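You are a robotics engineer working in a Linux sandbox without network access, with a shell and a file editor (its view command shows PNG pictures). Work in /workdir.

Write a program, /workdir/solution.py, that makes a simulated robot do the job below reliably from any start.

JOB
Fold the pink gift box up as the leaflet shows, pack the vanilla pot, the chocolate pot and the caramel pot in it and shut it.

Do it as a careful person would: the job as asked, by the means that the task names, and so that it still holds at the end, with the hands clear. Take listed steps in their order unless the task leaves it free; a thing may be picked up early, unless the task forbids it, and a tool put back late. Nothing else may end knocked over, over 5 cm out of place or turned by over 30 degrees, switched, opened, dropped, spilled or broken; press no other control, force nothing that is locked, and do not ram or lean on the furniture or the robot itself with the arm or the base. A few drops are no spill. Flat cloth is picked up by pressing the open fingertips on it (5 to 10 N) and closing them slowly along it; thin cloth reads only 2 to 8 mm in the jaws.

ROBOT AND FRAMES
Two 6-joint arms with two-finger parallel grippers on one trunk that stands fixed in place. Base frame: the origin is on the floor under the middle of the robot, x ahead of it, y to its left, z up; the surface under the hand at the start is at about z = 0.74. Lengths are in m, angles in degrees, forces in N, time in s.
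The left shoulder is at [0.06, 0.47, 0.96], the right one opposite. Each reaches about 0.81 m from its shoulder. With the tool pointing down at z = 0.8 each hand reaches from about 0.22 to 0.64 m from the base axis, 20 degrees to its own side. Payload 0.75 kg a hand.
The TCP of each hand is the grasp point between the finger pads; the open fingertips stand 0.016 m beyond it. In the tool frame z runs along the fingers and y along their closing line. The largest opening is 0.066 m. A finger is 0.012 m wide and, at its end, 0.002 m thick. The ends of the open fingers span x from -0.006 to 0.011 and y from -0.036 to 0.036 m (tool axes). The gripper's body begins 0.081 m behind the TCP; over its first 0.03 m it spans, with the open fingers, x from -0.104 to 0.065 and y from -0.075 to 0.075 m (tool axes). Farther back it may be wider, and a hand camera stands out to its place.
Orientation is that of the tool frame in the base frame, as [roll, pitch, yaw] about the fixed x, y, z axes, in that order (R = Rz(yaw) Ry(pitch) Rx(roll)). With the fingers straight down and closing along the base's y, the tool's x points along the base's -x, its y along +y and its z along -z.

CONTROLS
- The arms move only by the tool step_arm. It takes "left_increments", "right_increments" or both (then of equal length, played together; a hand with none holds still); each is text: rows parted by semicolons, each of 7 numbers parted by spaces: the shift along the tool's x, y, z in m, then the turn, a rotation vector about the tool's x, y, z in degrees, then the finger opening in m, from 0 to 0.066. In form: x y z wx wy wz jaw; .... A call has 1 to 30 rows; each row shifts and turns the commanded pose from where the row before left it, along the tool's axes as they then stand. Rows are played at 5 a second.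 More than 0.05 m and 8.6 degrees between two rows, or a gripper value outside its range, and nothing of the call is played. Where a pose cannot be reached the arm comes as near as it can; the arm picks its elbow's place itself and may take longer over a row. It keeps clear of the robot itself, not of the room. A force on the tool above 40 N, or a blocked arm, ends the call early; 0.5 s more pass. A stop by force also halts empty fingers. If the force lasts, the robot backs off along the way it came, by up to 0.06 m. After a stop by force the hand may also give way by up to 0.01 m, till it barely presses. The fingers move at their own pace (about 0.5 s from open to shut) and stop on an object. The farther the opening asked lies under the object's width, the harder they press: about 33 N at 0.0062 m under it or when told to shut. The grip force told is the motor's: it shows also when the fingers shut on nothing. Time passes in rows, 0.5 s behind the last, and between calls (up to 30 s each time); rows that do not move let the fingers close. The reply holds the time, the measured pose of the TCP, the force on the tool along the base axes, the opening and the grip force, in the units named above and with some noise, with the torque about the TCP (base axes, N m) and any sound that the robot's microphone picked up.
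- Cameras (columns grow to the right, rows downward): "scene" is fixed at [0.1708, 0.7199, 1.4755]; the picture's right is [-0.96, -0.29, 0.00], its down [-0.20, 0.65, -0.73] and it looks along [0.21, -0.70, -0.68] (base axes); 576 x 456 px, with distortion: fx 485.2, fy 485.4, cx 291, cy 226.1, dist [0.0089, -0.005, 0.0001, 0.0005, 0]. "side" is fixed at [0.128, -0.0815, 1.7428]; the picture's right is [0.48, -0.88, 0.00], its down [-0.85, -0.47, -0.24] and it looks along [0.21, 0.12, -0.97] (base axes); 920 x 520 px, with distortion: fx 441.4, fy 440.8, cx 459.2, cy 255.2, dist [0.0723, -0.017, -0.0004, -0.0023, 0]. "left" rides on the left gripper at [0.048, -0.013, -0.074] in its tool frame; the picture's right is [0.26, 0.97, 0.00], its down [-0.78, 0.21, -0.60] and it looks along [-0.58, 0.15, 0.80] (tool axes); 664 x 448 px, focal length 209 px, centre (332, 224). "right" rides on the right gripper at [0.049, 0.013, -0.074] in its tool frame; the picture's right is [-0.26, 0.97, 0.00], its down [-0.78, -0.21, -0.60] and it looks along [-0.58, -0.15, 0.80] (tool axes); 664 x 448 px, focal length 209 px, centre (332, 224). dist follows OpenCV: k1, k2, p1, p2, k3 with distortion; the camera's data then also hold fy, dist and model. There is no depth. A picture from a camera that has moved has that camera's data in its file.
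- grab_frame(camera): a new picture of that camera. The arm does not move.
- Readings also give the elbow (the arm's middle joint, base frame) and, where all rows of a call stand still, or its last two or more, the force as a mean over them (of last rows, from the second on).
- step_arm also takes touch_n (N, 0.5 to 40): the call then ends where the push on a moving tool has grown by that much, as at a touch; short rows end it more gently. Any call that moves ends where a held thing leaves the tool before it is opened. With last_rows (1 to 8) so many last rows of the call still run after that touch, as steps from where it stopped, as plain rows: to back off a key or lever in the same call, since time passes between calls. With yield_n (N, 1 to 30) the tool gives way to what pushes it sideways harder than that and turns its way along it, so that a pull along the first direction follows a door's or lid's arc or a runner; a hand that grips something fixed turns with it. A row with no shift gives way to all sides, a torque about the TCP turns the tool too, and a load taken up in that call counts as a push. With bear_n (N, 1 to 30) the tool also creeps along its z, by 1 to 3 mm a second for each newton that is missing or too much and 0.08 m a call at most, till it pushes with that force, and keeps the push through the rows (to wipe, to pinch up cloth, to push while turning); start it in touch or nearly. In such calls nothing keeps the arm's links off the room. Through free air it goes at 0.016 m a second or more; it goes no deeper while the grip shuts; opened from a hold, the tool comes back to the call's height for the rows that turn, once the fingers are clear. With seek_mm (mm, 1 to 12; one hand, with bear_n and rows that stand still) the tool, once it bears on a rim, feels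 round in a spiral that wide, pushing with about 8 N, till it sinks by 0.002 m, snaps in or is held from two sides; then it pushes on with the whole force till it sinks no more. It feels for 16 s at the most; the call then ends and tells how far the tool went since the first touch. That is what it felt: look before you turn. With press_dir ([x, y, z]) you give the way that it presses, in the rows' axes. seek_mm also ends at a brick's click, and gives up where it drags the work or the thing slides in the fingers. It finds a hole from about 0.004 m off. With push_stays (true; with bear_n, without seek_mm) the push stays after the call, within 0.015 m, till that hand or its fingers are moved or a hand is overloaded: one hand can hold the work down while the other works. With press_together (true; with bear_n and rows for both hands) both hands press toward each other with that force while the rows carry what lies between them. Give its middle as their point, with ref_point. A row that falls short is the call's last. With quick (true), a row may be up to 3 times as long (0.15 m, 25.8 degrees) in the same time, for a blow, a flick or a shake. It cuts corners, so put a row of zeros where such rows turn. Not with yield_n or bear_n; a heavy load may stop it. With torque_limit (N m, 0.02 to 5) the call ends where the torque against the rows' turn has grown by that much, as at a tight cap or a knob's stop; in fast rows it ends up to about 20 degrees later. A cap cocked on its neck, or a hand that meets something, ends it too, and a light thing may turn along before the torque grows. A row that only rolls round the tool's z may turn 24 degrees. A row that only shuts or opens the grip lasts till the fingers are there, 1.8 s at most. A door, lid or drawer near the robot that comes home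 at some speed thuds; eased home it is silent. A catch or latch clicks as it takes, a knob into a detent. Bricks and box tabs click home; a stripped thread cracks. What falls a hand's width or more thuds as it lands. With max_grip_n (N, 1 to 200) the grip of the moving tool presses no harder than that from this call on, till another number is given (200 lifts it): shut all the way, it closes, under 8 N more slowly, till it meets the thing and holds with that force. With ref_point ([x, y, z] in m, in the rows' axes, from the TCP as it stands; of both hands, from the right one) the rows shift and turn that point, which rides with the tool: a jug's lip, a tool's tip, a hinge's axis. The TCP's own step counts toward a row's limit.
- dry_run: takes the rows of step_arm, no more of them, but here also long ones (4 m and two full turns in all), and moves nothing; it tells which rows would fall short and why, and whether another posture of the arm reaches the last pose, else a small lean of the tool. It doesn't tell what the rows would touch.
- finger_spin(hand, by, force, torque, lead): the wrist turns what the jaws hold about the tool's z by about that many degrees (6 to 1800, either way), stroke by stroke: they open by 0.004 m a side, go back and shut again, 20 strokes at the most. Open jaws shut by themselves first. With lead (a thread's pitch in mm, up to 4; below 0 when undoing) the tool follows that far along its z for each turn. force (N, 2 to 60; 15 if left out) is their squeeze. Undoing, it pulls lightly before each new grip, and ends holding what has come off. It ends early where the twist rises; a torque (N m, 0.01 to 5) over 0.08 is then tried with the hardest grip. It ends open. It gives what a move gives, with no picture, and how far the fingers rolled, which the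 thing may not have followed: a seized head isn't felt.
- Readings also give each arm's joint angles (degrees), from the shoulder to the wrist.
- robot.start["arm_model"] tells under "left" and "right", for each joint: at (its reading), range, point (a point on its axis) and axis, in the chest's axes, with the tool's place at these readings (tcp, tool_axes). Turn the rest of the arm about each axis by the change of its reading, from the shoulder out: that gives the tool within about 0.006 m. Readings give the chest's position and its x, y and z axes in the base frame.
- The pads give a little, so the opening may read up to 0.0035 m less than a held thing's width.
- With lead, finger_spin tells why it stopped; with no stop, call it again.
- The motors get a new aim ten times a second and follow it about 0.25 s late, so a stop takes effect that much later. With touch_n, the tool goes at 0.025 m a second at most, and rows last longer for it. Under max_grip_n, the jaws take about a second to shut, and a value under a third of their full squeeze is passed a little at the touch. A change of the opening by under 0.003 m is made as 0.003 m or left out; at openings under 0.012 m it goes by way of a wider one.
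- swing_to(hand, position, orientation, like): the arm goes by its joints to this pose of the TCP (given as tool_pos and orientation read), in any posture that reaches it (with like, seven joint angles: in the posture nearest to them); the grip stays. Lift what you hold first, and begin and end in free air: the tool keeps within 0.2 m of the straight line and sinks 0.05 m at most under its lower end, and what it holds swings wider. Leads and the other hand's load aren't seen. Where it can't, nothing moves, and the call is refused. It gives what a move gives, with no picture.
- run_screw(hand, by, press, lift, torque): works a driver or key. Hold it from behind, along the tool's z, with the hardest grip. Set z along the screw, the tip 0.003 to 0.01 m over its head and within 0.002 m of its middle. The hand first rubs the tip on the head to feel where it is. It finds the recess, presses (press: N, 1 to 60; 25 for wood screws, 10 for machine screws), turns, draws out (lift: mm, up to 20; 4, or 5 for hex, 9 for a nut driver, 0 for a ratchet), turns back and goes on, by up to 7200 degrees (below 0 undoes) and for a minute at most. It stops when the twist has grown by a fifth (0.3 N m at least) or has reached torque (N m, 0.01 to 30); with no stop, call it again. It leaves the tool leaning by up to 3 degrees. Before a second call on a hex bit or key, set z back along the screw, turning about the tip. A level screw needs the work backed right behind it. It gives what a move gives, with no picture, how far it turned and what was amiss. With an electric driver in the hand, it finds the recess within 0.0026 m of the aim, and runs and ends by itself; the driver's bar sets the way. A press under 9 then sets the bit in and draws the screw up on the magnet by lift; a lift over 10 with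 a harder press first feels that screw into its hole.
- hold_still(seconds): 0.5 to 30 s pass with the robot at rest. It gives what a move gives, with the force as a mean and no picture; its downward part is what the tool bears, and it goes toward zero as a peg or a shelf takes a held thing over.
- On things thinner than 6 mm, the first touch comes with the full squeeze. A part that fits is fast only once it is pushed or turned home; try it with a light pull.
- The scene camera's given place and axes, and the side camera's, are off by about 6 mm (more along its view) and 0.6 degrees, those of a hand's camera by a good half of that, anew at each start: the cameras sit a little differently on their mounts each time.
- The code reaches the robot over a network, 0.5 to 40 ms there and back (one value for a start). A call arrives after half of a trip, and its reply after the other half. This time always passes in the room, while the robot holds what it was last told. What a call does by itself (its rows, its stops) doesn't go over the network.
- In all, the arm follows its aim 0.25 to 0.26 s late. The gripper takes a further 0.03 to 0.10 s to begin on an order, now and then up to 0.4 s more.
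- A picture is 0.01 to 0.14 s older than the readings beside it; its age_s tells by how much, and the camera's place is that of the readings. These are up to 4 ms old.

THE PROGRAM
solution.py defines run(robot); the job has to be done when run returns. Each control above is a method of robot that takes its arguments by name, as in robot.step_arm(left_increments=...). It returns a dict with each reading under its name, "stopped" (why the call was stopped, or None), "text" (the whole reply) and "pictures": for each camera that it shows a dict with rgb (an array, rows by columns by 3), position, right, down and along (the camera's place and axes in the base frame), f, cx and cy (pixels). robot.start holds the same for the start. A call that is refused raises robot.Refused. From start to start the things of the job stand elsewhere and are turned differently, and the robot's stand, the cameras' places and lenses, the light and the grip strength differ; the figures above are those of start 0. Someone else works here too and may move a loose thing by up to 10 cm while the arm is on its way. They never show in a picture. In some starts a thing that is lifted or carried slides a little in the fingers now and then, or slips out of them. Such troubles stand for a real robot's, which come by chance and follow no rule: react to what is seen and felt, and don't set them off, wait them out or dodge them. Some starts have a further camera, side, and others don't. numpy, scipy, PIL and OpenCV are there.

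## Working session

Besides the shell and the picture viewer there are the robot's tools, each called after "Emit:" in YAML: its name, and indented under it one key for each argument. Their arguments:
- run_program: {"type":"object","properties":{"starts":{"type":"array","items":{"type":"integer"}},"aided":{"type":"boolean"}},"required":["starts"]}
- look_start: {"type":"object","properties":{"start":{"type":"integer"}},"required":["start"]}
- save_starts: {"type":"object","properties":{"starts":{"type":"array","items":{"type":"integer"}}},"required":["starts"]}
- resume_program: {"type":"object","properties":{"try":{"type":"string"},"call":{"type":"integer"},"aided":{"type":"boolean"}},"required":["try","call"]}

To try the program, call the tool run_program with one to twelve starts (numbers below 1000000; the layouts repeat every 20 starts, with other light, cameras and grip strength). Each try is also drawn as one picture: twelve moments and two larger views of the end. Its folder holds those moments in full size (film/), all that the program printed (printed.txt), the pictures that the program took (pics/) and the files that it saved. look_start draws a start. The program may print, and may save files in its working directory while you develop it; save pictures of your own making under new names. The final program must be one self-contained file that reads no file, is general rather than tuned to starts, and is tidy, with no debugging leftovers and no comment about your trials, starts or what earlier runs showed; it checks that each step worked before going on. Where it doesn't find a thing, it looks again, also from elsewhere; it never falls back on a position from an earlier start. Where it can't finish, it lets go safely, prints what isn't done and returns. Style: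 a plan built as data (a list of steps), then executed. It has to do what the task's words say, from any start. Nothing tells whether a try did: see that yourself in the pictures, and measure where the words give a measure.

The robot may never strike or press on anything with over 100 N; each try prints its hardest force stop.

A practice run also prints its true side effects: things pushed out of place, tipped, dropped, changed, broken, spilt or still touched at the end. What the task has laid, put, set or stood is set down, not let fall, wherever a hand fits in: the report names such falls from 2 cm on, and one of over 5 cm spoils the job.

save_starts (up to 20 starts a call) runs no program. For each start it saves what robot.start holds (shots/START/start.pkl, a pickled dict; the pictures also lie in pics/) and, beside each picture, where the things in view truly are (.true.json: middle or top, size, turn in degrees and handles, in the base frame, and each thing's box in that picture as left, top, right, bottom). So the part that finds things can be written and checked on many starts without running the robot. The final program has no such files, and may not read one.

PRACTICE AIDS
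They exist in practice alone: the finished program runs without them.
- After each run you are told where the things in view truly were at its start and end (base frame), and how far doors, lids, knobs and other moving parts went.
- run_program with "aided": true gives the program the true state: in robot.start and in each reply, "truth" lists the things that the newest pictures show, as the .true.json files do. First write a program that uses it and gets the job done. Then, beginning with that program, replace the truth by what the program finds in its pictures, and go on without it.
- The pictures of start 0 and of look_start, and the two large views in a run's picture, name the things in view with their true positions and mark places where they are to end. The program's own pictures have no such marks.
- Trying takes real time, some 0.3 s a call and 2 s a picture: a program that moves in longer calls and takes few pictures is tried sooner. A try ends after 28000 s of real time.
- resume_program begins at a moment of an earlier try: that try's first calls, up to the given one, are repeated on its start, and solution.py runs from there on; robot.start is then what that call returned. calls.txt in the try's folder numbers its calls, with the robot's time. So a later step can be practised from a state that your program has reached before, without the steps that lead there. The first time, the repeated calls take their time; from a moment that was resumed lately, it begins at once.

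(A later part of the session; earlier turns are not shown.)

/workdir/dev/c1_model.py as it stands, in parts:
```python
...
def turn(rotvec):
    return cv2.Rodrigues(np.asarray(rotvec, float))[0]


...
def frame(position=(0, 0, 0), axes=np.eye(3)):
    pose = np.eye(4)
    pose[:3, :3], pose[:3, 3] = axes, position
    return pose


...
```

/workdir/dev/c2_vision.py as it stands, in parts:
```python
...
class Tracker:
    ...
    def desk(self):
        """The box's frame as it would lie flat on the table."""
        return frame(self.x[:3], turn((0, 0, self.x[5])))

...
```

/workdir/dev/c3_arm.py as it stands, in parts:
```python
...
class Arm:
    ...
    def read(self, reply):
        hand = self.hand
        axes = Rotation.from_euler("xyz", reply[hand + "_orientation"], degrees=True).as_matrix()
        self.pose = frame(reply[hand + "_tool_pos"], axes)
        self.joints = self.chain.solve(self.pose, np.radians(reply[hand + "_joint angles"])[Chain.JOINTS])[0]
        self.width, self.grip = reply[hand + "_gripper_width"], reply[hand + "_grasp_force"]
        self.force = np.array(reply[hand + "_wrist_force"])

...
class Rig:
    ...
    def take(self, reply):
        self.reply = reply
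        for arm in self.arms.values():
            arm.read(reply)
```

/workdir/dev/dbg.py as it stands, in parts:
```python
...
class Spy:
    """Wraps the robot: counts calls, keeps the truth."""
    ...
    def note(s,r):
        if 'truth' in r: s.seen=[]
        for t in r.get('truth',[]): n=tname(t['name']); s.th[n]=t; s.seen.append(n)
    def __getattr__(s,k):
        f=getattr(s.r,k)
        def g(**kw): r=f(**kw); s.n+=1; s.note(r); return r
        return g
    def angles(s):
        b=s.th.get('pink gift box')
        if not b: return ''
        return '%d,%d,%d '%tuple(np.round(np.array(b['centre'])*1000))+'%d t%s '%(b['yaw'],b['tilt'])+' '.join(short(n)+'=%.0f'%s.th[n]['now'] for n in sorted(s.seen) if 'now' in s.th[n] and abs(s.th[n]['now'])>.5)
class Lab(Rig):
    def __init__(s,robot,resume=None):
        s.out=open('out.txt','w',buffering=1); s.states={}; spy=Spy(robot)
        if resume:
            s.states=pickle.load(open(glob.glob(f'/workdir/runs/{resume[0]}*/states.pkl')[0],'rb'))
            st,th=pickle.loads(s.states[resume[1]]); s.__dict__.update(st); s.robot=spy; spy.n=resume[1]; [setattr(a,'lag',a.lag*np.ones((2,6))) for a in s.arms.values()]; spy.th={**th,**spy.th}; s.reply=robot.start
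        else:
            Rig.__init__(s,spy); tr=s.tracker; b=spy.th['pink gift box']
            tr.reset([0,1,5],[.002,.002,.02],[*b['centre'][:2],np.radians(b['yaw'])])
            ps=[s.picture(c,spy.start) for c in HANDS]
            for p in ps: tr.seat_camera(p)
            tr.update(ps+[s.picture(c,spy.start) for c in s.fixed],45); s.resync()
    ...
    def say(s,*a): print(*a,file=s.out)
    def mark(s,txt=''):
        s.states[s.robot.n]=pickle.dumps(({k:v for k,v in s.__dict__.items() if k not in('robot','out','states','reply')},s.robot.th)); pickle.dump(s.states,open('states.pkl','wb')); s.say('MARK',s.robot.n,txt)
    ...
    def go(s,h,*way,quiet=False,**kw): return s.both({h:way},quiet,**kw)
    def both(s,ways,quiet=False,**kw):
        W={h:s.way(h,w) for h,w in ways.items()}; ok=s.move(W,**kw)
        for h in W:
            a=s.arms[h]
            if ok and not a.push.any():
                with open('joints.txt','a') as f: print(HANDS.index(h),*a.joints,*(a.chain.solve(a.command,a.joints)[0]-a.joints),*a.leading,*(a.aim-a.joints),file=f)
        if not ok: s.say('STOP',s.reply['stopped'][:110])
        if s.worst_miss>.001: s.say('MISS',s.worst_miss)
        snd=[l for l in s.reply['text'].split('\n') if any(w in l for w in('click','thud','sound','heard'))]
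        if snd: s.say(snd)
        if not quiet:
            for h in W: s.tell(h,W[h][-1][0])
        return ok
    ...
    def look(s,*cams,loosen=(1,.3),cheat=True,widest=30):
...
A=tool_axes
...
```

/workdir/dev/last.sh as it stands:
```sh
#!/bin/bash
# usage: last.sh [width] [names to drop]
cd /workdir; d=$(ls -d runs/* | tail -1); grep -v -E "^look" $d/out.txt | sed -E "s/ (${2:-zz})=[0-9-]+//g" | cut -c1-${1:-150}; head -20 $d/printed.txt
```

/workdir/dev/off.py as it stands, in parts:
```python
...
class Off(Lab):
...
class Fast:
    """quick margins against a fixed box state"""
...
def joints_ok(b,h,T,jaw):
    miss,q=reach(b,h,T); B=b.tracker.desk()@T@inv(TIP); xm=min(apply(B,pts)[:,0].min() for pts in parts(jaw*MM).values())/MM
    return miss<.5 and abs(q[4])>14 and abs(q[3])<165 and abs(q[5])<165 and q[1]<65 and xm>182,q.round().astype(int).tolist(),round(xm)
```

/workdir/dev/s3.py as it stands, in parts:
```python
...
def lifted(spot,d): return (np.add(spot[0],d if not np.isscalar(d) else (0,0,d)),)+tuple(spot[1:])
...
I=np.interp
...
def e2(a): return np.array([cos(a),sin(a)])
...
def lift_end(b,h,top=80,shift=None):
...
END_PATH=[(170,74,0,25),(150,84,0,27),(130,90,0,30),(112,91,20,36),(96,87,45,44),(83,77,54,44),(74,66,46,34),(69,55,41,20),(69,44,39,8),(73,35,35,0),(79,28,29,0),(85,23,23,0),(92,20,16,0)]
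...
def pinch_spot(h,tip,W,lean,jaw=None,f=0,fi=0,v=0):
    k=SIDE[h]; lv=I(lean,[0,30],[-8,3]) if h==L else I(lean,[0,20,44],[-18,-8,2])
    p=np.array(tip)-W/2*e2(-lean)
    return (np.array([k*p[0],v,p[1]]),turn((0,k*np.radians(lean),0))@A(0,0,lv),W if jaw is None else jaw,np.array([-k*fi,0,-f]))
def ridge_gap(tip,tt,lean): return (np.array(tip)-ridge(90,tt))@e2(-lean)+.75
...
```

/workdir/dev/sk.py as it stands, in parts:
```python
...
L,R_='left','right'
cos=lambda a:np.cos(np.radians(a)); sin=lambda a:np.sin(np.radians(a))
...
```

Emit:
resume_program:
  try: "063_start6"
  call: 240
  aided: true

```text
start 6: the program ran to its end; ended at 561 s after 31 calls; force stops 0; side effects: gift box is still touched; gift box left front ear is still touched; gift box left back ear is still touched; gift box right side is still touched; gift box right inner is still touched; gift box left side is still touched; picture: runs/072_start6/film.png
truly, at the start (base frame, m): pink gift box middle [0.35, 0.163, 0.741], turned -108.0 degrees; vanilla pot middle [0.341, -0.184, 0.771], turned -87.0 degrees; pink gift box inside top [0.354, 0.161, 0.742], turned -108.0 degrees; chocolate pot middle [0.428, -0.161, 0.771], turned -75.0 degrees; caramel pot middle [0.515, -0.138, 0.771], turned -63.0 degrees; pink gift box front wall middle [0.275, 0.187, 0.741], turned to 0.0 degrees (shut 90.0, open 0.0); pink gift box back wall middle [0.425, 0.138, 0.741], turned to -0.0 degrees (shut 90.0, open 0.0); pink gift box right outer wall middle [0.308, 0.035, 0.741], turned to -0.0 degrees (shut 90.0, open 0.0); pink gift box right front ear middle [0.237, 0.068, 0.741], turned to -0.0 degrees (shut 90.0, open 0.0); pink gift box right back ear middle [0.384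, 0.019, 0.741], turned to 0.0 degrees (shut 90.0, open 0.0); pink gift box right wall top middle [0.299, 0.007, 0.741], turned to -0.0 degrees (shut 90.0, open 0.0); pot board middle [0.428, -0.161, 0.745], turned -75.0 degrees; pink gift box right inner wall middle [0.289, -0.022, 0.741], turned to -0.0 degrees (shut 90.0, open 0.0); pink gift box lid middle [0.499, 0.113, 0.741], turned to -0.0 degrees (shut 90.0, open 0.0); pink gift box left outer wall middle [0.392, 0.29, 0.741], turned to -0.0 degrees (shut 90.0, open 0.0); pink gift box right lid wing middle [0.463, 0.001, 0.741], turned to 0.0 degrees (shut 90.0, open 0.0)
truly, at the end (base frame, m): pink gift box middle [0.342, 0.121, 0.741], turned -89.0 degrees; vanilla pot middle [0.341, -0.184, 0.771], turned -87.0 degrees; pink gift box inside top [0.346, 0.121, 0.742], turned -89.0 degrees; chocolate pot middle [0.428, -0.161, 0.771], turned -75.0 degrees; caramel pot middle [0.515, -0.138, 0.771], turned -63.0 degrees; pink gift box right wall top middle [0.344, 0.018, 0.798], turned to 76.2 degrees (shut 90.0, open 0.0); pink gift box left back ear middle [0.368, 0.225, 0.767], turned to 89.3 degrees (shut 90.0, open 0.0); pink gift box right inner wall middle [0.344, 0.024, 0.771], turned to 96.1 degrees (shut 90.0, open 0.0); pink gift box left outer wall middle [0.339, 0.255, 0.741], turned to 0.2 degrees (shut 90.0, open 0.0); pink gift box right outer wall middle [0.344, 0.015, 0.769], turned to 90.5 degrees (shut 90.0, open 0.0); pink gift box right back ear middle [0.372, 0.019, 0.767], turned to 92.0 degrees (shut 90.0, open 0.0); pink gift box left front ear middle [0.309, 0.225, 0.769], turned to 86.5 degrees (shut 90.0, open 0.0); pink gift box right front ear middle [0.313, 0.017, 0.769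], turned to 91.1 degrees (shut 90.0, open 0.0); pink gift box left wall top middle [0.338, 0.285, 0.741], turned to 0.7 degrees (shut 90.0, open 0.0); pink gift box right lid wing middle [0.42, 0.004, 0.841], turned to 0.1 degrees (shut 90.0, open 0.0); pink gift box left inner wall middle [0.338, 0.312, 0.753], turned to 24.2 degrees (shut 90.0, open 0.0)
truly, parts that move: pink gift box front wall turns from 90 (shut) to 0 (open) degrees: 0 at the start, 0 to 0 on the way, 0 at the end; pink gift box back wall turns from 90 (shut) to 0 (open) degrees: -0 at the start, -0 to -0 on the way, -0 at the end; pink gift box right outer wall turns from 90 (shut) to 0 (open) degrees: -0 at the start, -0 to 90.5 on the way, 90.5 at the end; pink gift box right front ear turns from 90 (shut) to 0 (open) degrees: -0 at the start, -0 to 91.1 on the way, 91.1 at the end; pink gift box right back ear turns from 90 (shut) to 0 (open) degrees: 0 at the start, 0 to 92 on the way, 92 at the end; pink gift box right wall top turns from 90 (shut) to 0 (open) degrees: -0 at the start, -0 to 79.1 on the way, 76.2 at the end; pink gift box right inner wall turns from 90 (shut) to 0 (open) degrees: -0 at the start, -0 to 128.1 on the way, 96.1 at the end; pink gift box lid turns from 90 (shut) to 0 (open) degrees: -0 at the start, -33 to -0 on the way, -33 at the end
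```

```bash
cd /workdir; dev/last.sh 170 'li|lo|lt|lw|lfe'
```

```text
241 l -104,19,111 e 1.2,1.2,4.5 F -1,1,-4 j24.1/0 | 343,124,741 -90 t0 lbe=84 L=-33 rbe=87 rfe=88 ri=79 ro=52 rt=27
246 l -104,19,9 e 0.0,0.3,-0.0 F -1,-2,-0 j1.0/28 | 343,122,742 -90 t0 lbe=90 rbe=87 rfe=88 ri=79 ro=52 rt=27
247 l -104,18,2 e 5.3,0.9,8.5 F -0,-1,13 j1.0/28 | 342,117,745 -91 t5 lbe=91 rbe=87 rfe=88 ri=79 ro=52 rt=27
248 l -104,18,2 e 1.3,-2.7,-1.0 F -1,-2,20 j1.0/28 | 341,120,741 -89 t0 lbe=89 rfe=88 ri=79 ro=51 rt=27
MARK 248 
249 r 123,10,108 e 0.5,3.5,-1.2 F -6,6,-4 j55.8/0 | 341,120,741 -89 t0 lbe=89 rbe=88 ri=79 ro=51 rt=27
251 r 123,10,48 e 1.8,-0.5,-2.2 F -0,2,3 j55.8/0 | 341,120,741 -89 t0 lbe=89 rbe=88 rfe=88 ri=79 ro=51 rt=27
252 r 88,10,64 e 1.5,1.5,-0.8 F 7,-4,3 j55.8/0 | 341,120,741 -89 t0 lbe=89 rbe=89 rfe=89 ri=79 ro=87 rt=27
MARK 253 
254 r 92,10,67 e 1.0,-0.6,-0.6 F -0,2,3 j49.6/0 | 341,120,741 -89 t0 lbe=89 rbe=89 rfe=89 ri=79 ro=89 rt=27
255 r 102,10,54 e 0.8,0.9,0.8 F -0,1,2 j12.9/1 | 342,120,741 -89 t0 lbe=89 rbe=90 rfe=90 ri=78 ro=90 rt=27
256 r 102,10,52 e 1.0,1.1,0.5 F 1,2,5 j13.6/2 | 342,120,741 -89 t0 lbe=89 rbe=89 rfe=89 ri=89 ro=89 rt=37
257 r 102,10,51 e 1.9,1.0,-0.8 F 2,-1,10 j14.6/5 | 342,120,741 -89 t0 lbe=89 rbe=89 rfe=89 ri=92 ro=88 rt=56
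258 r 102,10,50 e 1.6,1.1,-0.2 F 3,-4,17 j15.3/7 | 342,120,741 -89 t0 lbe=89 rbe=89 rfe=89 ri=89 ro=88 rt=60
259 r 102,10,49 e 1.6,1.1,0.4 F 0,-0,18 j15.6/8 | 342,120,741 -89 t0 lbe=89 rbe=89 rfe=89 ri=86 ro=88 rt=63
260 r 102,10,48 e 1.4,1.2,0.0 F 0,-2,21 j16.3/10 | 342,120,741 -89 t0 lbe=89 rbe=89 rfe=89 ri=77 ro=88 rt=68
261 r 102,10,47 e 1.6,1.0,-0.0 F 1,-3,29 j17.0/11 | 341,120,741 -89 t0 lbe=89 rbe=89 rfe=89 ri=71 ro=87 rt=72
MARK 261 
262 r 102,10,50 e 1.4,1.0,-2.4 F 1,-3,26 j15.6/27 | 341,120,741 -89 t0 lbe=89 rbe=89 rfe=89 ri=63 ro=87 rt=75
263 r 102,10,49 e 2.0,0.9,-0.0 F 5,-3,10 j12.9/25 | 341,120,741 -89 t0 lbe=89 rbe=89 rfe=89 ri=65 ro=87 rt=75
264 r 101,10,48 e 1.4,1.1,1.0 F 5,-4,10 j10.9/20 | 342,120,741 -89 t0 lbe=89 rbe=89 rfe=89 ri=80 ro=88 rt=76
265 r 101,10,47 e 1.5,1.5,1.2 F 11,-7,19 j9.9/16 | 342,120,741 -89 t0 lbe=89 rbe=89 rfe=89 ri=85 ro=89 rt=78
266 r 101,10,46 e 1.1,1.7,1.4 F 12,-7,22 j8.8/24 | 342,121,741 -89 t0 lbe=89 rbe=89 rfe=89 ri=93 ro=89 rt=79
267 r 102,10,45 e 1.1,1.8,1.7 F 11,-6,24 j7.8/22 | 342,121,741 -89 t0 lbe=89 rbe=90 rfe=89 ri=93 ro=90 rt=79
268 r 102,10,44 e 0.9,2.1,2.3 F 13,-7,22 j6.8/20 | 342,121,741 -89 t0 lbe=89 rbe=90 rfe=89 ri=94 ro=90 rt=78
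269 r 103,10,44 e -0.3,2.3,2.2 F 8,-4,20 j6.8/20 | 342,121,741 -89 t0 lbe=89 rbe=90 rfe=90 ri=96 ro=90 rt=76
270 r 104,10,44 e -0.5,2.3,2.1 F 11,-4,20 j7.5/22 | 342,121,741 -89 t0 lbe=89 rbe=92 rfe=91 ri=96 ro=90 rt=76
MARK 270 
```

```bash
cd /workdir; cat > solution.py <<'E'
import sys; sys.path.insert(0,'/workdir/dev')
from s3 import *
def run(robot):
    b=Lab(robot,('072',270)); h=R_
    S=lambda w,a,f,j=0:pinch_spot(h,(106.,w),6,a,j,f,v=10)
    b.go(h,*[S(44,0,16)]*5,max_grip_n=15)
    for w in (42,38,32,26,20,16): b.go(h,S(w,0,22),step=.002)
    b.go(h,*[S(14,0,10)]*5,max_grip_n=200)
    b.mark()
    b.take(b.robot.hold_still(seconds=10)); b.say(b.reply['text'][:200])
    b.go(h,S(14,0,0),S(14,0,0,12),S(14,0,0,12),pinch_spot(h,(116,14),26,0),pinch_spot(h,(116,100),26,0)); b.look(h)
E
```

```text
(no output)
```

Emit:
resume_program:
  try: "072_start6"
  call: 270
  aided: true

```text
start 6: the program ran to its end; ended at 585 s after 11 calls; force stops 0; side effects: gift box is still touched; gift box left front ear is still touched; gift box left back ear is still touched; gift box left side is still touched; picture: runs/073_start6/film.png
truly, at the start (base frame, m): pink gift box middle [0.35, 0.163, 0.741], turned -108.0 degrees; vanilla pot middle [0.341, -0.184, 0.771], turned -87.0 degrees; pink gift box inside top [0.354, 0.161, 0.742], turned -108.0 degrees; chocolate pot middle [0.428, -0.161, 0.771], turned -75.0 degrees; caramel pot middle [0.515, -0.138, 0.771], turned -63.0 degrees; pink gift box front wall middle [0.275, 0.187, 0.741], turned to 0.0 degrees (shut 90.0, open 0.0); pink gift box back wall middle [0.425, 0.138, 0.741], turned to -0.0 degrees (shut 90.0, open 0.0); pink gift box right outer wall middle [0.308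, 0.035, 0.741], turned to -0.0 degrees (shut 90.0, open 0.0); pink gift box right front ear middle [0.237, 0.068, 0.741], turned to -0.0 degrees (shut 90.0, open 0.0); pink gift box right back ear middle [0.384, 0.019, 0.741], turned to 0.0 degrees (shut 90.0, open 0.0); pink gift box right wall top middle [0.299, 0.007, 0.741], turned to -0.0 degrees (shut 90.0, open 0.0); pot board middle [0.428, -0.161, 0.745], turned -75.0 degrees; pink gift box right inner wall middle [0.289, -0.022, 0.741], turned to -0.0 degrees (shut 90.0, open 0.0); pink gift box lid middle [0.499, 0.113, 0.741], turned to -0.0 degrees (shut 90.0, open 0.0); pink gift box left outer wall middle [0.392, 0.29, 0.741], turned to -0.0 degrees (shut 90.0, open 0.0); pink gift box right lid wing middle [0.463, 0.001, 0.741], turned to 0.0 degrees (shut 90.0, open 0.0)
truly, at the end (base frame, m): pink gift box middle [0.342, 0.121, 0.741], turned -89.0 degrees; vanilla pot middle [0.341, -0.184, 0.771], turned -87.0 degrees; pink gift box inside top [0.346, 0.121, 0.742], turned -89.0 degrees; chocolate pot middle [0.428, -0.161, 0.771], turned -75.0 degrees; caramel pot middle [0.515, -0.138, 0.771], turned -63.0 degrees; pink gift box left back ear middle [0.368, 0.225, 0.767], turned to 89.4 degrees (shut 90.0, open 0.0); pink gift box left outer wall middle [0.339, 0.255, 0.741], turned to 0.4 degrees (shut 90.0, open 0.0); pink gift box left front ear middle [0.309, 0.225, 0.769], turned to 86.6 degrees (shut 90.0, open 0.0); pink gift box right wall top middle [0.343, 0.017, 0.798], turned to 77.5 degrees (shut 90.0, open 0.0); pink gift box left wall top middle [0.339, 0.285, 0.741], turned to 0.7 degrees (shut 90.0, open 0.0); pink gift box right lid wing middle [0.42, 0.004, 0.841], turned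 to 0.1 degrees (shut 90.0, open 0.0); pink gift box left inner wall middle [0.338, 0.312, 0.753], turned to 24.2 degrees (shut 90.0, open 0.0); pink gift box right inner wall middle [0.343, 0.02, 0.771], turned to 101.6 degrees (shut 90.0, open 0.0); pink gift box right outer wall middle [0.344, 0.015, 0.769], turned to 89.9 degrees (shut 90.0, open 0.0); pink gift box right front ear middle [0.313, 0.017, 0.769], turned to 89.5 degrees (shut 90.0, open 0.0); pink gift box right back ear middle [0.372, 0.018, 0.767], turned to 89.5 degrees (shut 90.0, open 0.0)
truly, parts that move: pink gift box front wall turns from 90 (shut) to 0 (open) degrees: 0 at the start, 0 to 0 on the way, 0 at the end; pink gift box back wall turns from 90 (shut) to 0 (open) degrees: -0 at the start, -0 to -0 on the way, -0 at the end; pink gift box right outer wall turns from 90 (shut) to 0 (open) degrees: -0 at the start, -0 to 90.5 on the way, 89.9 at the end; pink gift box right front ear turns from 90 (shut) to 0 (open) degrees: -0 at the start, -0 to 91.1 on the way, 89.5 at the end; pink gift box right back ear turns from 90 (shut) to 0 (open) degrees: 0 at the start, 0 to 92 on the way, 89.5 at the end; pink gift box right wall top turns from 90 (shut) to 0 (open) degrees: -0 at the start, -0 to 79.1 on the way, 77.5 at the end; pink gift box right inner wall turns from 90 (shut) to 0 (open) degrees: -0 at the start, -0 to 128.1 on the way, 101.6 at the end; pink gift box lid turns from 90 (shut) to 0 (open) degrees: -0 at the start, -33 to -0 on the way, -33 at the end
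```

```bash
cd /workdir; dev/last.sh 170 'li|lo|lt|lw|lfe'
```

```text
271 r 103,10,44 e 0.5,2.5,1.3 F 0,1,22 j5.8/17 | 342,121,741 -89 t0 lbe=89 rbe=90 rfe=90 ri=108 ro=90 rt=72
272 r 103,10,42 e 0.9,2.1,-0.8 F -5,4,25 j6.5/18 | 342,121,741 -89 t0 lbe=89 rbe=90 rfe=90 ri=107 ro=90 rt=73
273 r 103,10,38 e 1.5,1.4,-3.1 F 1,0,24 j6.5/18 | 342,121,741 -89 t0 lbe=89 rbe=90 rfe=90 ri=106 ro=90 rt=74
274 r 103,10,32 e 1.3,0.7,-3.7 F -5,4,24 j6.1/17 | 342,121,741 -89 t0 lbe=89 rbe=90 rfe=90 ri=105 ro=90 rt=75
275 r 103,10,26 e 1.2,0.1,-4.1 F -1,1,24 j6.1/17 | 342,121,741 -89 t0 lbe=89 rbe=90 rfe=90 ri=104 ro=90 rt=76
276 r 103,10,20 e 1.3,-0.4,-3.8 F -0,2,23 j6.1/16 | 342,121,741 -89 t0 lbe=89 rbe=90 rfe=89 ri=103 ro=90 rt=78
277 r 103,10,16 e 1.3,-0.9,-5.1 F -3,1,24 j6.1/17 | 342,121,741 -89 t0 lbe=89 rbe=90 rfe=89 ri=102 ro=90 rt=79
278 r 103,10,14 e 1.1,-1.1,-3.8 F 1,1,14 j5.4/28 | 342,121,741 -89 t0 lbe=89 rbe=90 rfe=90 ri=101 ro=90 rt=79
MARK 278 
clock: 582.5
left_tool_pos: [0.3463, 0.2199, 0.7582]
left_orientation: [177.7, -13.6, 3.5]
left_wrist_force: [-0.5, -0.3, 23.3]
left_mean force: [-1.04, -0.24, 22.94]
left_torque: [-0.01, -0.02, -0.06
280 r 103,0,100 e -1.9,-0.8,2.4 F -1,1,-5 j25.5/0 | 342,121,741 -89 t0 lbe=89 rbe=90 rfe=90 ri=102 ro=90 rt=78
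```

```bash
cd /workdir; python - <<'E'
s=open('dev/dbg.py').read()
s=s.replace("""        def g(**kw): r=f(**kw); s.n+=1; s.note(r); return r""","""        def g(**kw):
            r=f(**kw); s.n+=1; s.note(r)
            extra=[l for l in r['text'].split('\\n') if not l.startswith(('clock','left','right','chest'))]
            if extra and k!='grab_frame' and s.out: print(s.n,'TEXT',[e[:120] for e in extra],file=s.out)
            return r""")
s=s.replace("s.states={}; spy=Spy(robot)","s.states={}; spy=Spy(robot); spy.out=s.out")
s=s.replace("        if snd: s.say(snd)\n","")
open('dev/dbg.py','w').write(s)
E
cat > solution.py <<'E'
import sys; sys.path.insert(0,'/workdir/dev')
from s3 import *
def run(robot):
    b=Lab(robot,('072',270)); h=R_
    S=lambda w,a,f,j=0:pinch_spot(h,(106.,w),6,a,j,f,v=10)
    b.go(h,*[S(44,0,16)]*5,max_grip_n=15)
    for w in (42,38,32,26,20,16): b.go(h,S(w,0,22),step=.002)
    b.go(h,*[S(14,0,10)]*5,max_grip_n=200)
    b.go(h,S(14,0,0),S(14,0,0,12),S(14,0,0,12),pinch_spot(h,(116,14),26,0),pinch_spot(h,(116,100),26,0)); b.look(h)
    b.take(b.robot.hold_still(seconds=30)); b.look(h); b.say(b.robot.angles())
E
```

```text
(no output)
```

Emit:
resume_program:
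  try: "072_start6"
  call: 270
  aided: true

```text
start 6: the program ran to its end; ended at 606 s after 12 calls; force stops 0; side effects: gift box is still touched; gift box left front ear is still touched; gift box left back ear is still touched; gift box left side is still touched; picture: runs/074_start6/film.png
truly, at the start (base frame, m): pink gift box middle [0.35, 0.163, 0.741], turned -108.0 degrees; vanilla pot middle [0.341, -0.184, 0.771], turned -87.0 degrees; pink gift box inside top [0.354, 0.161, 0.742], turned -108.0 degrees; chocolate pot middle [0.428, -0.161, 0.771], turned -75.0 degrees; caramel pot middle [0.515, -0.138, 0.771], turned -63.0 degrees; pink gift box front wall middle [0.275, 0.187, 0.741], turned to 0.0 degrees (shut 90.0, open 0.0); pink gift box back wall middle [0.425, 0.138, 0.741], turned to -0.0 degrees (shut 90.0, open 0.0); pink gift box right outer wall middle [0.308, 0.035, 0.741], turned to -0.0 degrees (shut 90.0, open 0.0); pink gift box right front ear middle [0.237, 0.068, 0.741], turned to -0.0 degrees (shut 90.0, open 0.0); pink gift box right back ear middle [0.384, 0.019, 0.741], turned to 0.0 degrees (shut 90.0, open 0.0); pink gift box right wall top middle [0.299, 0.007, 0.741], turned to -0.0 degrees (shut 90.0, open 0.0); pot board middle [0.428, -0.161, 0.745], turned -75.0 degrees; pink gift box right inner wall middle [0.289, -0.022, 0.741], turned to -0.0 degrees (shut 90.0, open 0.0); pink gift box lid middle [0.499, 0.113, 0.741], turned to -0.0 degrees (shut 90.0, open 0.0); pink gift box left outer wall middle [0.392, 0.29, 0.741], turned to -0.0 degrees (shut 90.0, open 0.0); pink gift box right lid wing middle [0.463, 0.001, 0.741], turned to 0.0 degrees (shut 90.0, open 0.0)
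truly, at the end (base frame, m): pink gift box middle [0.342, 0.121, 0.741], turned -89.0 degrees; vanilla pot middle [0.341, -0.184, 0.771], turned -87.0 degrees; pink gift box inside top [0.346, 0.121, 0.742], turned -89.0 degrees; chocolate pot middle [0.428, -0.161, 0.771], turned -75.0 degrees; caramel pot middle [0.515, -0.138, 0.771], turned -63.0 degrees; pink gift box left back ear middle [0.368, 0.225, 0.767], turned to 89.4 degrees (shut 90.0, open 0.0); pink gift box left outer wall middle [0.339, 0.255, 0.741], turned to 0.1 degrees (shut 90.0, open 0.0); pink gift box left front ear middle [0.309, 0.225, 0.769], turned to 86.6 degrees (shut 90.0, open 0.0); pink gift box left wall top middle [0.339, 0.285, 0.741], turned to 0.7 degrees (shut 90.0, open 0.0); pink gift box right inner wall middle [0.344, 0.007, 0.796], turned to 74.4 degrees (shut 90.0, open 0.0); pink gift box right lid wing middle [0.42, 0.004, 0.841], turned to 0.1 degrees (shut 90.0, open 0.0); pink gift box left inner wall middle [0.338, 0.312, 0.753], turned to 24.1 degrees (shut 90.0, open 0.0); pink gift box right wall top middle [0.344, -0.02, 0.787], turned to 40.4 degrees (shut 90.0, open 0.0); pink gift box right front ear middle [0.313, 0.016, 0.769], turned to 87.6 degrees (shut 90.0, open 0.0); pink gift box left lid wing middle [0.412, 0.24, 0.843], turned to 12.0 degrees (shut 90.0, open 0.0); pink gift box right back ear middle [0.372, 0.017, 0.767], turned to 88.4 degrees (shut 90.0, open 0.0)
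truly, parts that move: pink gift box front wall turns from 90 (shut) to 0 (open) degrees: 0 at the start, 0 to 0 on the way, 0 at the end; pink gift box back wall turns from 90 (shut) to 0 (open) degrees: -0 at the start, -0 to -0 on the way, -0 at the end; pink gift box right outer wall turns from 90 (shut) to 0 (open) degrees: -0 at the start, -0 to 90.5 on the way, 51.7 at the end; pink gift box right front ear turns from 90 (shut) to 0 (open) degrees: -0 at the start, -0 to 91.1 on the way, 87.6 at the end; pink gift box right back ear turns from 90 (shut) to 0 (open) degrees: 0 at the start, 0 to 88.4 on the way, 88.4 at the end; pink gift box right wall top turns from 90 (shut) to 0 (open) degrees: -0 at the start, -0 to 79.1 on the way, 40.4 at the end; pink gift box right inner wall turns from 90 (shut) to 0 (open) degrees: -0 at the start, -0 to 108.1 on the way, 74.4 at the end; pink gift box lid turns from 90 (shut) to 0 (open) degrees: -0 at the start, -0 to -0 on the way, -0 at the end
```

```bash
cd /workdir; dev/last.sh 170 'li|lo|lt|lw|lfe'
```

```text
271 r 103,10,44 e 0.5,2.5,0.9 F -3,2,22 j5.8/17 | 342,121,741 -89 t0 lbe=89 rfe=90 ri=108 ro=90 rt=72
272 r 103,10,42 e 0.9,2.1,-1.1 F -6,4,24 j6.1/17 | 342,121,741 -89 t0 lbe=89 rfe=90 ri=107 ro=90 rt=73
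273 r 103,10,38 e 1.6,1.2,-3.9 F 4,-1,24 j6.5/18 | 342,121,741 -89 t0 lbe=89 rfe=90 ri=106 ro=90 rt=74
274 r 103,10,32 e 1.4,0.3,-3.9 F -1,1,24 j6.1/17 | 342,121,741 -89 t0 lbe=89 rfe=90 ri=105 ro=90 rt=75
275 r 103,10,26 e 1.4,-0.4,-4.3 F -2,1,24 j6.1/17 | 342,121,741 -89 t0 lbe=89 rfe=90 ri=104 ro=90 rt=76
276 r 103,10,20 e 1.4,-1.0,-4.2 F -2,2,23 j6.1/16 | 342,121,741 -89 t0 lbe=89 rfe=89 ri=103 ro=90 rt=78
277 r 103,10,16 e 1.4,-1.1,-5.3 F -3,1,24 j6.1/17 | 342,121,741 -89 t0 lbe=89 rfe=89 ri=102 ro=90 rt=79
278 r 103,10,14 e 1.2,-1.2,-4.0 F -0,0,14 j5.4/28 | 342,121,741 -89 t0 lbe=89 rfe=90 ri=101 ro=90 rt=79
279 r 103,0,100 e -1.3,-0.2,2.6 F -0,0,-4 j26.2/0 | 342,121,741 -89 t0 lbe=89 rfe=90 ri=102 ro=90 rt=78
342,121,741 -89 t0 lbe=89 rfe=88 ri=74 ro=52 rt=40
```

```bash
cd /workdir; cat > solution.py <<'E'
import sys; sys.path.insert(0,'/workdir/dev')
from s3 import *
def run(robot):
    b=Lab(robot,('073',278)); h=R_
    o=(inv(b.tracker.desk())@b.tip(h))[0,3]/MM; b.say('o',o)
    S=lambda d,w,j,f=0:pinch_spot(h,(o+d,w),0,0,j,f,v=10)
    b.go(h,S(0,12,0),S(0,12,14),S(0,14,14),S(0,68,14),S(-2,68,0),S(-2,66,0),S(-2,62,0))
    for w,f in ((59,2),(58,8),(57,14),(57,20),(56,26)): b.go(h,S(-2,w,0,f),step=.002)
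    b.mark()
    b.take(b.robot.hold_still(seconds=5))
    b.go(h,S(-2,58,0),S(-2,100,0),S(-2,100,50)); b.look(h)
    b.take(b.robot.hold_still(seconds=30)); b.look(h); b.say(b.robot.angles())
E
```

```text
(no output)
```

Emit:
resume_program:
  try: "073_start6"
  call: 278
  aided: true

```text
start 6: the program ran to its end; ended at 619 s after 11 calls; force stops 0; side effects: gift box is still touched; gift box left front ear is still touched; gift box left back ear is still touched; gift box left side is still touched; picture: runs/075_start6/film.png
truly, at the start (base frame, m): pink gift box middle [0.35, 0.163, 0.741], turned -108.0 degrees; vanilla pot middle [0.341, -0.184, 0.771], turned -87.0 degrees; pink gift box inside top [0.354, 0.161, 0.742], turned -108.0 degrees; chocolate pot middle [0.428, -0.161, 0.771], turned -75.0 degrees; caramel pot middle [0.515, -0.138, 0.771], turned -63.0 degrees; pink gift box front wall middle [0.275, 0.187, 0.741], turned to 0.0 degrees (shut 90.0, open 0.0); pink gift box back wall middle [0.425, 0.138, 0.741], turned to -0.0 degrees (shut 90.0, open 0.0); pink gift box right outer wall middle [0.308, 0.035, 0.741], turned to -0.0 degrees (shut 90.0, open 0.0); pink gift box right front ear middle [0.237, 0.068, 0.741], turned to -0.0 degrees (shut 90.0, open 0.0); pink gift box right back ear middle [0.384, 0.019, 0.741], turned to 0.0 degrees (shut 90.0, open 0.0); pink gift box right wall top middle [0.299, 0.007, 0.741], turned to -0.0 degrees (shut 90.0, open 0.0); pot board middle [0.428, -0.161, 0.745], turned -75.0 degrees; pink gift box right inner wall middle [0.289, -0.022, 0.741], turned to -0.0 degrees (shut 90.0, open 0.0); pink gift box lid middle [0.499, 0.113, 0.741], turned to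 -0.0 degrees (shut 90.0, open 0.0); pink gift box left outer wall middle [0.392, 0.29, 0.741], turned to -0.0 degrees (shut 90.0, open 0.0); pink gift box right lid wing middle [0.463, 0.001, 0.741], turned to 0.0 degrees (shut 90.0, open 0.0)
truly, at the end (base frame, m): pink gift box middle [0.342, 0.121, 0.741], turned -89.0 degrees; vanilla pot middle [0.341, -0.184, 0.771], turned -87.0 degrees; pink gift box inside top [0.346, 0.121, 0.742], turned -89.0 degrees; chocolate pot middle [0.428, -0.161, 0.771], turned -75.0 degrees; caramel pot middle [0.515, -0.138, 0.771], turned -63.0 degrees; pink gift box left back ear middle [0.368, 0.225, 0.767], turned to 89.4 degrees (shut 90.0, open 0.0); pink gift box left outer wall middle [0.339, 0.255, 0.741], turned to 0.3 degrees (shut 90.0, open 0.0); pink gift box left front ear middle [0.31, 0.225, 0.768], turned to 86.9 degrees (shut 90.0, open 0.0); pink gift box left wall top middle [0.339, 0.285, 0.741], turned to 0.7 degrees (shut 90.0, open 0.0); pink gift box right wall top middle [0.344, 0.017, 0.797], turned to 94.6 degrees (shut 90.0, open 0.0); pink gift box right lid wing middle [0.42, 0.004, 0.841], turned to 0.1 degrees (shut 90.0, open 0.0); pink gift box left inner wall middle [0.338, 0.312, 0.753], turned to 24.1 degrees (shut 90.0, open 0.0); pink gift box right inner wall middle [0.344, 0.02, 0.769], turned to 84.7 degrees (shut 90.0, open 0.0); pink gift box right outer wall middle [0.344, 0.015, 0.769], turned to 89.6 degrees (shut 90.0, open 0.0); pink gift box left lid wing middle [0.412, 0.24, 0.843], turned to 12.0 degrees (shut 90.0, open 0.0); pink gift box right front ear middle [0.314, 0.017, 0.768], turned to 89.4 degrees (shut 90.0, open 0.0)
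truly, parts that move: pink gift box front wall turns from 90 (shut) to 0 (open) degrees: 0 at the start, 0 to 0 on the way, 0 at the end; pink gift box back wall turns from 90 (shut) to 0 (open) degrees: -0 at the start, -0 to -0 on the way, -0 at the end; pink gift box right outer wall turns from 90 (shut) to 0 (open) degrees: -0 at the start, -0 to 90.5 on the way, 89.6 at the end; pink gift box right front ear turns from 90 (shut) to 0 (open) degrees: -0 at the start, -0 to 91.1 on the way, 89.4 at the end; pink gift box right back ear turns from 90 (shut) to 0 (open) degrees: 0 at the start, 0 to 0 on the way, 0 at the end; pink gift box right wall top turns from 90 (shut) to 0 (open) degrees: -0 at the start, -0 to 96.1 on the way, 94.6 at the end; pink gift box right inner wall turns from 90 (shut) to 0 (open) degrees: -0 at the start, -0 to 108 on the way, 84.7 at the end; pink gift box lid turns from 90 (shut) to 0 (open) degrees: -0 at the start, -0 to -0 on the way, -0 at the end
```

```bash
cd /workdir; dev/last.sh 170 'li|lo|lt|lw|lfe'
```

```text
o 104.12051391620152
279 r 102,10,62 e -0.5,-0.4,-0.9 F -2,1,3 j0.0/21 | 342,121,741 -89 t0 lbe=89 rfe=90 ri=102 ro=90 rt=77
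280 r 102,10,59 e 0.2,-0.7,0.1 F 6,-3,4 j0.0/20 | 342,121,741 -89 t0 lbe=89 rfe=90 ri=102 ro=90 rt=77
281 r 102,10,58 e 0.4,-0.6,-0.2 F 1,-0,13 j0.0/21 | 342,121,741 -89 t0 lbe=89 rfe=90 ri=92 ro=90 rt=87
282 TEXT ['heard: click']
282 r 102,10,57 e -0.8,-0.5,-0.2 F 4,-2,21 j0.0/20 | 342,121,741 -89 t0 lbe=89 rfe=90 ri=84 ro=90 rt=96
283 r 102,10,57 e -0.7,-0.3,-0.2 F 3,-1,25 j0.0/20 | 342,121,741 -89 t0 lbe=89 rfe=90 ri=84 ro=90 rt=96
284 r 102,10,56 e -0.6,-0.3,0.7 F 3,-1,34 j0.0/21 | 342,121,741 -89 t0 lbe=89 rfe=90 ri=84 ro=90 rt=96
MARK 284 
286 r 102,10,100 e -2.6,-1.5,3.2 F -1,0,-4 j49.3/0 | 342,121,741 -89 t0 lbe=89 rfe=90 ri=85 ro=90 rt=95
342,121,741 -89 t0 lbe=89 rfe=89 ri=85 ro=90 rt=95
```

```bash
cd /workdir; cat dev/off.py; sed -n 1,34p dev/t3.py | head -20
```

```text
from dbg import *
from sk import L,R_,cos,sin,UP
class Off(Lab):
    def __init__(s,run,call,pose=None):
        st,th=pickle.loads(pickle.load(open(glob.glob(f'/workdir/runs/{run}*/states.pkl')[0],'rb'))[call]); s.__dict__.update(st)
        if pose: s.tracker.x[[0,1,5]]=pose[0],pose[1],np.radians(pose[2])
        s.q={h:np.radians([50,10,84,0,86,50]) for h in HANDS}
    def chk(s,h,p,R,jaw,angles,lim=4,skip=('f-','f+')):
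        T=frame(np.array(p)*MM,R); q,miss=s.chains[h].posture(s.tracker.desk()@T@inv(TIP))
        B=s.tracker.desk()@T@inv(TIP); xm=min(apply(B,pts)[:,0].min() for pts in parts(jaw*MM).values())
        return 'miss %.0f q %s xmin %.0f '%(miss/MM,','.join('%.0f'%a for a in np.degrees(q)),xm/MM)+' '.join(clearance(T,jaw*MM,angles,lim,skip))
def hands_gap(Ta,ja,Tb,jb):
    """rough least distance (mm) between the two hands"""
    best=(1e9,)
    for na,pa in parts(ja*MM).items():
        for nb,pb in parts(jb*MM).items():
            a,b=apply(Ta@inv(TIP),pa),apply(Tb@inv(TIP),pb); d=(a[:,None]-b[None]).reshape(-1,3)
            g=ConvexHull(d).equations[:,3].max()/MM
            best=min(best,(round(g),na,nb))
    return best

def margin(tip,jaw,angles,skip=()):
    P=panel_poses(np.eye(4),np.radians([angles.get(p.name,0) for p in PANELS[1:]])); T=tip@inv(TIP); best=(99,)
    for n,pts in parts(jaw*MM).items():
        E=HULL(n,jaw,pts)
        if n[0]!='f': best=min(best,(apply(T,pts)[:,2].min()/MM,n,'table'))
        for p,g,pose in zip(PANELS,GRID,P):
            if n[0]=='f' and p.name in skip: continue
            best=min(best,((apply(inv(T)@pose,g)@E[:,:3].T+E[:,3]).max(1).min()/MM-.75,n,p.name))
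    return best
_h={}
def HULL(n,jaw,pts):
    if (n,jaw) not in _h: _h[n,jaw]=np.unique(ConvexHull(pts).equations.round(6),axis=0)
    return _h[n,jaw]
def reach(b,h,T):
    """IK miss, wrist distance, joint angles"""
    q,miss=b.chains[h].posture(b.tracker.desk()@T@inv(TIP)); return miss/MM,np.degrees(q)
class Fast:
    """quick margins against a fixed box state"""
    def __init__(s,angles,skip=()):
        P=panel_poses(np.eye(4),np.radians([angles.get(p.name,0) for p in PANELS[1:]]))
        s.all=np.vstack([apply(q,g) for q,g in zip(P,GRID)]); s.id=np.concatenate([[i]*len(g) for i,g in enumerate(GRID)])
        s.keep=~np.isin(s.id,[INDEX[n] for n in skip])
    def __call__(s,tip,jaw):
        T=tip@inv(TIP); loc=apply(inv(T),s.all); near=(np.abs(loc[:,0]+.02)<.11)&(np.abs(loc[:,1])<.1)&(loc[:,2]<.04)&(loc[:,2]>-.21); best=(25,'','')
        for n,pts in parts(jaw*MM).items():
            E=HULL(n,jaw,pts); W=apply(T,pts)/MM; k=near&s.keep if n[0]=='f' else near
            if n[0]!='f':
                best=min(best,(W[:,2].min(),n,'table'))
                if W[:,0].max()>235: best=min(best,(np.maximum(W[:,2]-55,255-W[:,0]).min(),n,'pots'))
            if k.any():
                d=(loc[k]@E[:,:3].T+E[:,3]).max(1); i=d.argmin(); best=min(best,(d[i]/MM-.75,n,short(PANELS[s.id[k][i]].name)))
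        return best
def joints_ok(b,h,T,jaw):
    miss,q=reach(b,h,T); B=b.tracker.desk()@T@inv(TIP); xm=min(apply(B,pts)[:,0].min() for pts in parts(jaw*MM).values())/MM
    return miss<.5 and abs(q[4])>14 and abs(q[3])<165 and abs(q[5])<165 and q[1]<65 and xm>182,q.round().astype(int).tolist(),round(xm)
from off import *
from s3 import *
import itertools
side=sys.argv[1]; k=SIDE[side]; other=L if side==R_ else R_
b=Off('057',239,(float(sys.argv[2]),float(sys.argv[3]),-90))
ang={'front':88,'back':90,'lid':-33,side+' outer':90,side+' top':70,side+' inner':110,'right front ear':90,'right back ear':90,'left front ear':90,'left back ear':90,'left wing':12,'left inner':24}
F=Fast(ang,skip=[side+' '+n for n in('outer','top','inner','front ear','back ear')])
C=[]
for yaw,lv,v in itertools.product((0,180),(-25,-15,-5,5),(-12,5,22)):
    T=frame(np.array([k*103,v,22])*MM,A(yaw,0,lv)); ok=joints_ok(b,side,T,8); m=F(T,8)
    if ok[0] and m[0]>4: C.append((yaw,lv,v,T,ok[1]))
print([c[:3] for c in C])
P=[]
for yaw,lu,lv,v in itertools.product((-90,-45,0,45,90,135,180),(5,20,35),(-50,-40,-25,0,15,25),(-36,36)):
    T=frame(np.array([k*100,v,58])*MM,A(yaw,-k*lu,lv)); m=F(T,0)
    if m[0]>4:
        ok=joints_ok(b,other,T,0)
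        if ok[0]: P.append((yaw,lu,lv,v,T,ok[1]))
print(len(P))
from scipy.spatial import cKDTree
```

```bash
cd /workdir/dev; cat > t4.py <<'E'
from off import *
from s3 import *
for yc in (.121,.07):
  b=Off('075',284,(.342,yc,-90)); print(yc)
  ang={'front':88,'back':90,'lid':-33,'left outer':90,'left top':70,'left inner':110,'right front ear':90,'right back ear':90,'left front ear':90,'left back ear':90,'left wing':12,'right outer':90,'right top':90,'right inner':90}
  F=Fast(ang,skip=['left '+n for n in('outer','top','inner','front ear','back ear')])
  for yaw,lv in ((0,0),(0,-8),(180,0),(180,6)):
    row=[]
    for (o,w,W,lean) in ((170,74,0,25),(96,87,45,44),(96,55,13,56),(99,48,9,28),(100,14,6,0)):
        R=turn((0,-np.radians(lean),0))@A(yaw,0,lv); p=np.array([-(o+W/2*cos(lean)),0,w-W/2*sin(lean)]); T=frame(p*MM,R)
        ok=joints_ok(b,L,T,W); m=F(T,W); row.append('%s%s %.0f%s'%('' if ok[0] else '!',ok[1][3:],m[0],m[1]))
    print(yaw,lv,*row,sep=' | ')
E
python t4.py
```

```text
0.121
0 | 0 | [41, 38, -15] 25 | [74, 44, -46] 25 | [90, 54, -67] 20d405 | [53, 32, -18] 9d405 | [0, 40, 41] -13d405
0 | -8 | [48, 28, -21] 25 | [90, 37, -58] 25 | [105, 51, -78] 25 | [66, 22, -29] 22d405 | [-11, 31, 53] -0d405
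180 | 0 | [41, 38, 164] 25 | [75, 43, 133] 21cam | [91, 54, 112] 11cam | [54, 31, 161] 10cam | [0, 39, -139] 5cam
180 | 6 | ![38, 45, 167] 25 | [67, 49, 140] 14cam | [82, 57, 119] 4cam | ![48, 39, 165] 2cam | [5, 46, -145] -3cam
0.07
0 | 0 | [41, 36, -7] 25 | [79, 40, -42] 25 | [97, 50, -64] 20d405 | [51, 30, -9] 9d405 | [0, 44, 46] -13d405
0 | -8 | [46, 25, -10] 25 | [95, 33, -55] 25 | [113, 48, -76] 25 | [60, 19, -16] 22d405 | [-10, 36, 57] -0d405
180 | 0 | ![41, 35, 173] 25 | [80, 39, 137] 21cam | [98, 50, 114] 11cam | ![51, 29, 171] 10cam | [0, 43, -133] 5cam
180 | 6 | ![39, 43, 174] 25 | [71, 45, 144] 14cam | [88, 54, 122] 4cam | ![47, 38, 173] 2cam | [5, 50, -139] -3cam
```

```bash
cd /workdir; cat >> dev/s3.py <<'E'
def pinch_spot(h,tip,W,lean,jaw=None,f=0,fi=0,v=None):
    k=SIDE[h]; lv=I(lean,[0,28,44],[-13,-2,0]) if h==L else I(lean,[0,20,44],[-18,-8,2])
    p=np.array(tip)-W/2*e2(-lean); v={L:-8,R_:0}[h] if v is None else v
    return (np.array([k*p[0],v,p[1]]),turn((0,k*np.radians(lean),0))@A(0,0,lv),W if jaw is None else jaw,np.array([-k*fi,0,-f]))
def shut_end(b,h):
    S=lambda *a,**k:pinch_spot(h,*a,**k); N=lambda o,w,W,lean:S(np.array([o,w])+W*e2(-lean),W,lean)
    b.go(h,lifted(N(195,72,0,25),60),N(195,72,0,25),free=True)
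    for P in END_PATH[:5]: b.go(h,N(*P),step=.006,swing=4,free=True,quiet=P!=END_PATH[4])
    for tip,W in (((112,34),62),((106.5,34),52),((106,34),38),((106,36),26),((105.8,48),14)):
        b.go(h,S(tip,W,56),step=.004,free=True)
    b.look(h,loosen=(1,.5)); b.mark()
    tip=np.array([105.8,48.75])
    for d,g in ((2,2),(3,6),(4,11),(5,15),(6,19)): b.go(h,S(tip-(0,d),13,56,f=g,fi=2),step=.002)
    tip=np.array([106.,44])
    b.go(h,*[S(tip,ridge_gap(tip,80,56),56,0,18,2)]*4,max_grip_n=200)
    for a in (44,32,20): b.go(h,S(tip,ridge_gap(tip,80,a),a,0,14,2),swing=2)
    b.go(h,S(tip,ridge_gap(tip,80,0),0,0,16),*[S(tip,6,0,0,16)]*3,swing=2,max_grip_n=15)
    for w in (38,30,22,16): b.go(h,S((106,w),6,0,0,21),step=.001)
    b.mark()
    o=abs((inv(b.tracker.desk())@b.tip(h))[0,3]/MM); b.say('o',o)
    T=lambda d,w,j,f=0:S((o+d,w),0,0,j,f)
    b.go(h,T(0,12,0),T(0,12,14),T(0,14,14),T(0,68,14),T(-2,68,0),T(-2,66,0),T(-2,62,0),max_grip_n=200)
    for w,f in ((59,2),(58,8),(57,14),(57,20)): b.go(h,T(-2,w,0,f),step=.002)
    b.go(h,T(-2,58,0),T(-2,100,0),T(-2,100,50)); b.look(h); b.mark()
def clamp_end(b,h,f=12):
    S=lambda w,j,f=0:pinch_spot(h,(103.3,w),0,0,j,f)
    b.go(h,S(90,30),free=True,quiet=True); b.go(h,S(20,30),free=True,quiet=True); b.go(h,S(6,30),S(4,12),S(3,12,4),quiet=True)
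    b.go(h,*[S(2,0,6)]*3,S(2,0,f),max_grip_n=200)
def free_ear(b):
    S=deep_pinch; b.go(L,S(91),S(91,12),S(91,24,4),S(91,24,100))
E
cat > solution.py <<'E'
import sys; sys.path.insert(0,'/workdir/dev')
from s3 import *
def run(robot):
    b=Lab(robot,('075',284)); h=R_
    S=lambda d,w,j,f=0:pinch_spot(h,(104+d,w),0,0,j,f,v=10)
    b.go(h,S(-2,58,0),S(-2,100,0),S(-2,100,50)); b.look(h)
    clamp_end(b,R_); free_ear(b); b.mark()
    lift_end(b,L); b.mark()
    shut_end(b,L)
E
```

```text
(no output)
```

Emit:
resume_program:
  try: "075_start6"
  call: 284
  aided: true

```text
start 6: the program ran to its end; ended at 667 s after 50 calls; force stops 0; side effects: gift box is still touched; gift box right side is still touched; gift box right inner is still touched; picture: runs/076_start6/film.png
truly, at the start (base frame, m): pink gift box middle [0.35, 0.163, 0.741], turned -108.0 degrees; vanilla pot middle [0.341, -0.184, 0.771], turned -87.0 degrees; pink gift box inside top [0.354, 0.161, 0.742], turned -108.0 degrees; chocolate pot middle [0.428, -0.161, 0.771], turned -75.0 degrees; caramel pot middle [0.515, -0.138, 0.771], turned -63.0 degrees; pink gift box front wall middle [0.275, 0.187, 0.741], turned to 0.0 degrees (shut 90.0, open 0.0); pink gift box back wall middle [0.425, 0.138, 0.741], turned to -0.0 degrees (shut 90.0, open 0.0); pink gift box right outer wall middle [0.308, 0.035, 0.741], turned to -0.0 degrees (shut 90.0, open 0.0); pink gift box right front ear middle [0.237, 0.068, 0.741], turned to -0.0 degrees (shut 90.0, open 0.0); pink gift box right back ear middle [0.384, 0.019, 0.741], turned to 0.0 degrees (shut 90.0, open 0.0); pink gift box right wall top middle [0.299, 0.007, 0.741], turned to -0.0 degrees (shut 90.0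, open 0.0); pot board middle [0.428, -0.161, 0.745], turned -75.0 degrees; pink gift box right inner wall middle [0.289, -0.022, 0.741], turned to -0.0 degrees (shut 90.0, open 0.0); pink gift box lid middle [0.499, 0.113, 0.741], turned to -0.0 degrees (shut 90.0, open 0.0); pink gift box left outer wall middle [0.392, 0.29, 0.741], turned to -0.0 degrees (shut 90.0, open 0.0); pink gift box right lid wing middle [0.463, 0.001, 0.741], turned to 0.0 degrees (shut 90.0, open 0.0)
truly, at the end (base frame, m): pink gift box middle [0.343, 0.121, 0.741], turned -89.0 degrees; vanilla pot middle [0.341, -0.184, 0.771], turned -87.0 degrees; pink gift box inside top [0.347, 0.121, 0.742], turned -89.0 degrees; chocolate pot middle [0.428, -0.161, 0.771], turned -75.0 degrees; caramel pot middle [0.515, -0.138, 0.771], turned -63.0 degrees; pink gift box right outer wall middle [0.344, 0.015, 0.769], turned to 90.0 degrees (shut 90.0, open 0.0); pink gift box right inner wall middle [0.344, 0.02, 0.769], turned to 84.2 degrees (shut 90.0, open 0.0); pink gift box right front ear middle [0.315, 0.017, 0.768], turned to 89.5 degrees (shut 90.0, open 0.0); pink gift box right back ear middle [0.373, 0.018, 0.767], turned to 89.5 degrees (shut 90.0, open 0.0); pink gift box right wall top middle [0.344, 0.018, 0.797], turned to 96.3 degrees (shut 90.0, open 0.0); pink gift box left inner wall middle [0.342, 0.236, 0.794], turned to 89.6 degrees (shut 90.0, open 0.0); pink gift box left wall top middle [0.342, 0.262, 0.787], turned to 28.7 degrees (shut 90.0, open 0.0); pink gift box left lid wing middle [0.417, 0.24, 0.842], turned to 12.1 degrees (shut 90.0, open 0.0); pink gift box left front ear middle [0.312, 0.226, 0.768], turned to 85.7 degrees (shut 90.0, open 0.0);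 pink gift box left back ear middle [0.371, 0.226, 0.767], turned to 87.3 degrees (shut 90.0, open 0.0); pink gift box left outer wall middle [0.342, 0.245, 0.763], turned to 51.2 degrees (shut 90.0, open 0.0)
truly, parts that move: pink gift box front wall turns from 90 (shut) to 0 (open) degrees: 0 at the start, 0 to 88 on the way, 88 at the end; pink gift box back wall turns from 90 (shut) to 0 (open) degrees: -0 at the start, -0 to 91.4 on the way, 90.2 at the end; pink gift box right outer wall turns from 90 (shut) to 0 (open) degrees: -0 at the start, -0 to 90.4 on the way, 90 at the end; pink gift box right front ear turns from 90 (shut) to 0 (open) degrees: -0 at the start, -0 to 90 on the way, 89.5 at the end; pink gift box right back ear turns from 90 (shut) to 0 (open) degrees: 0 at the start, 0 to 89.8 on the way, 89.5 at the end; pink gift box right wall top turns from 90 (shut) to 0 (open) degrees: -0 at the start, -0 to 96.3 on the way, 96.3 at the end; pink gift box right inner wall turns from 90 (shut) to 0 (open) degrees: -0 at the start, -0 to 102.1 on the way, 84.2 at the end; pink gift box lid turns from 90 (shut) to 0 (open) degrees: -0 at the start, -32.9 to -0 on the way, -32.9 at the end
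```

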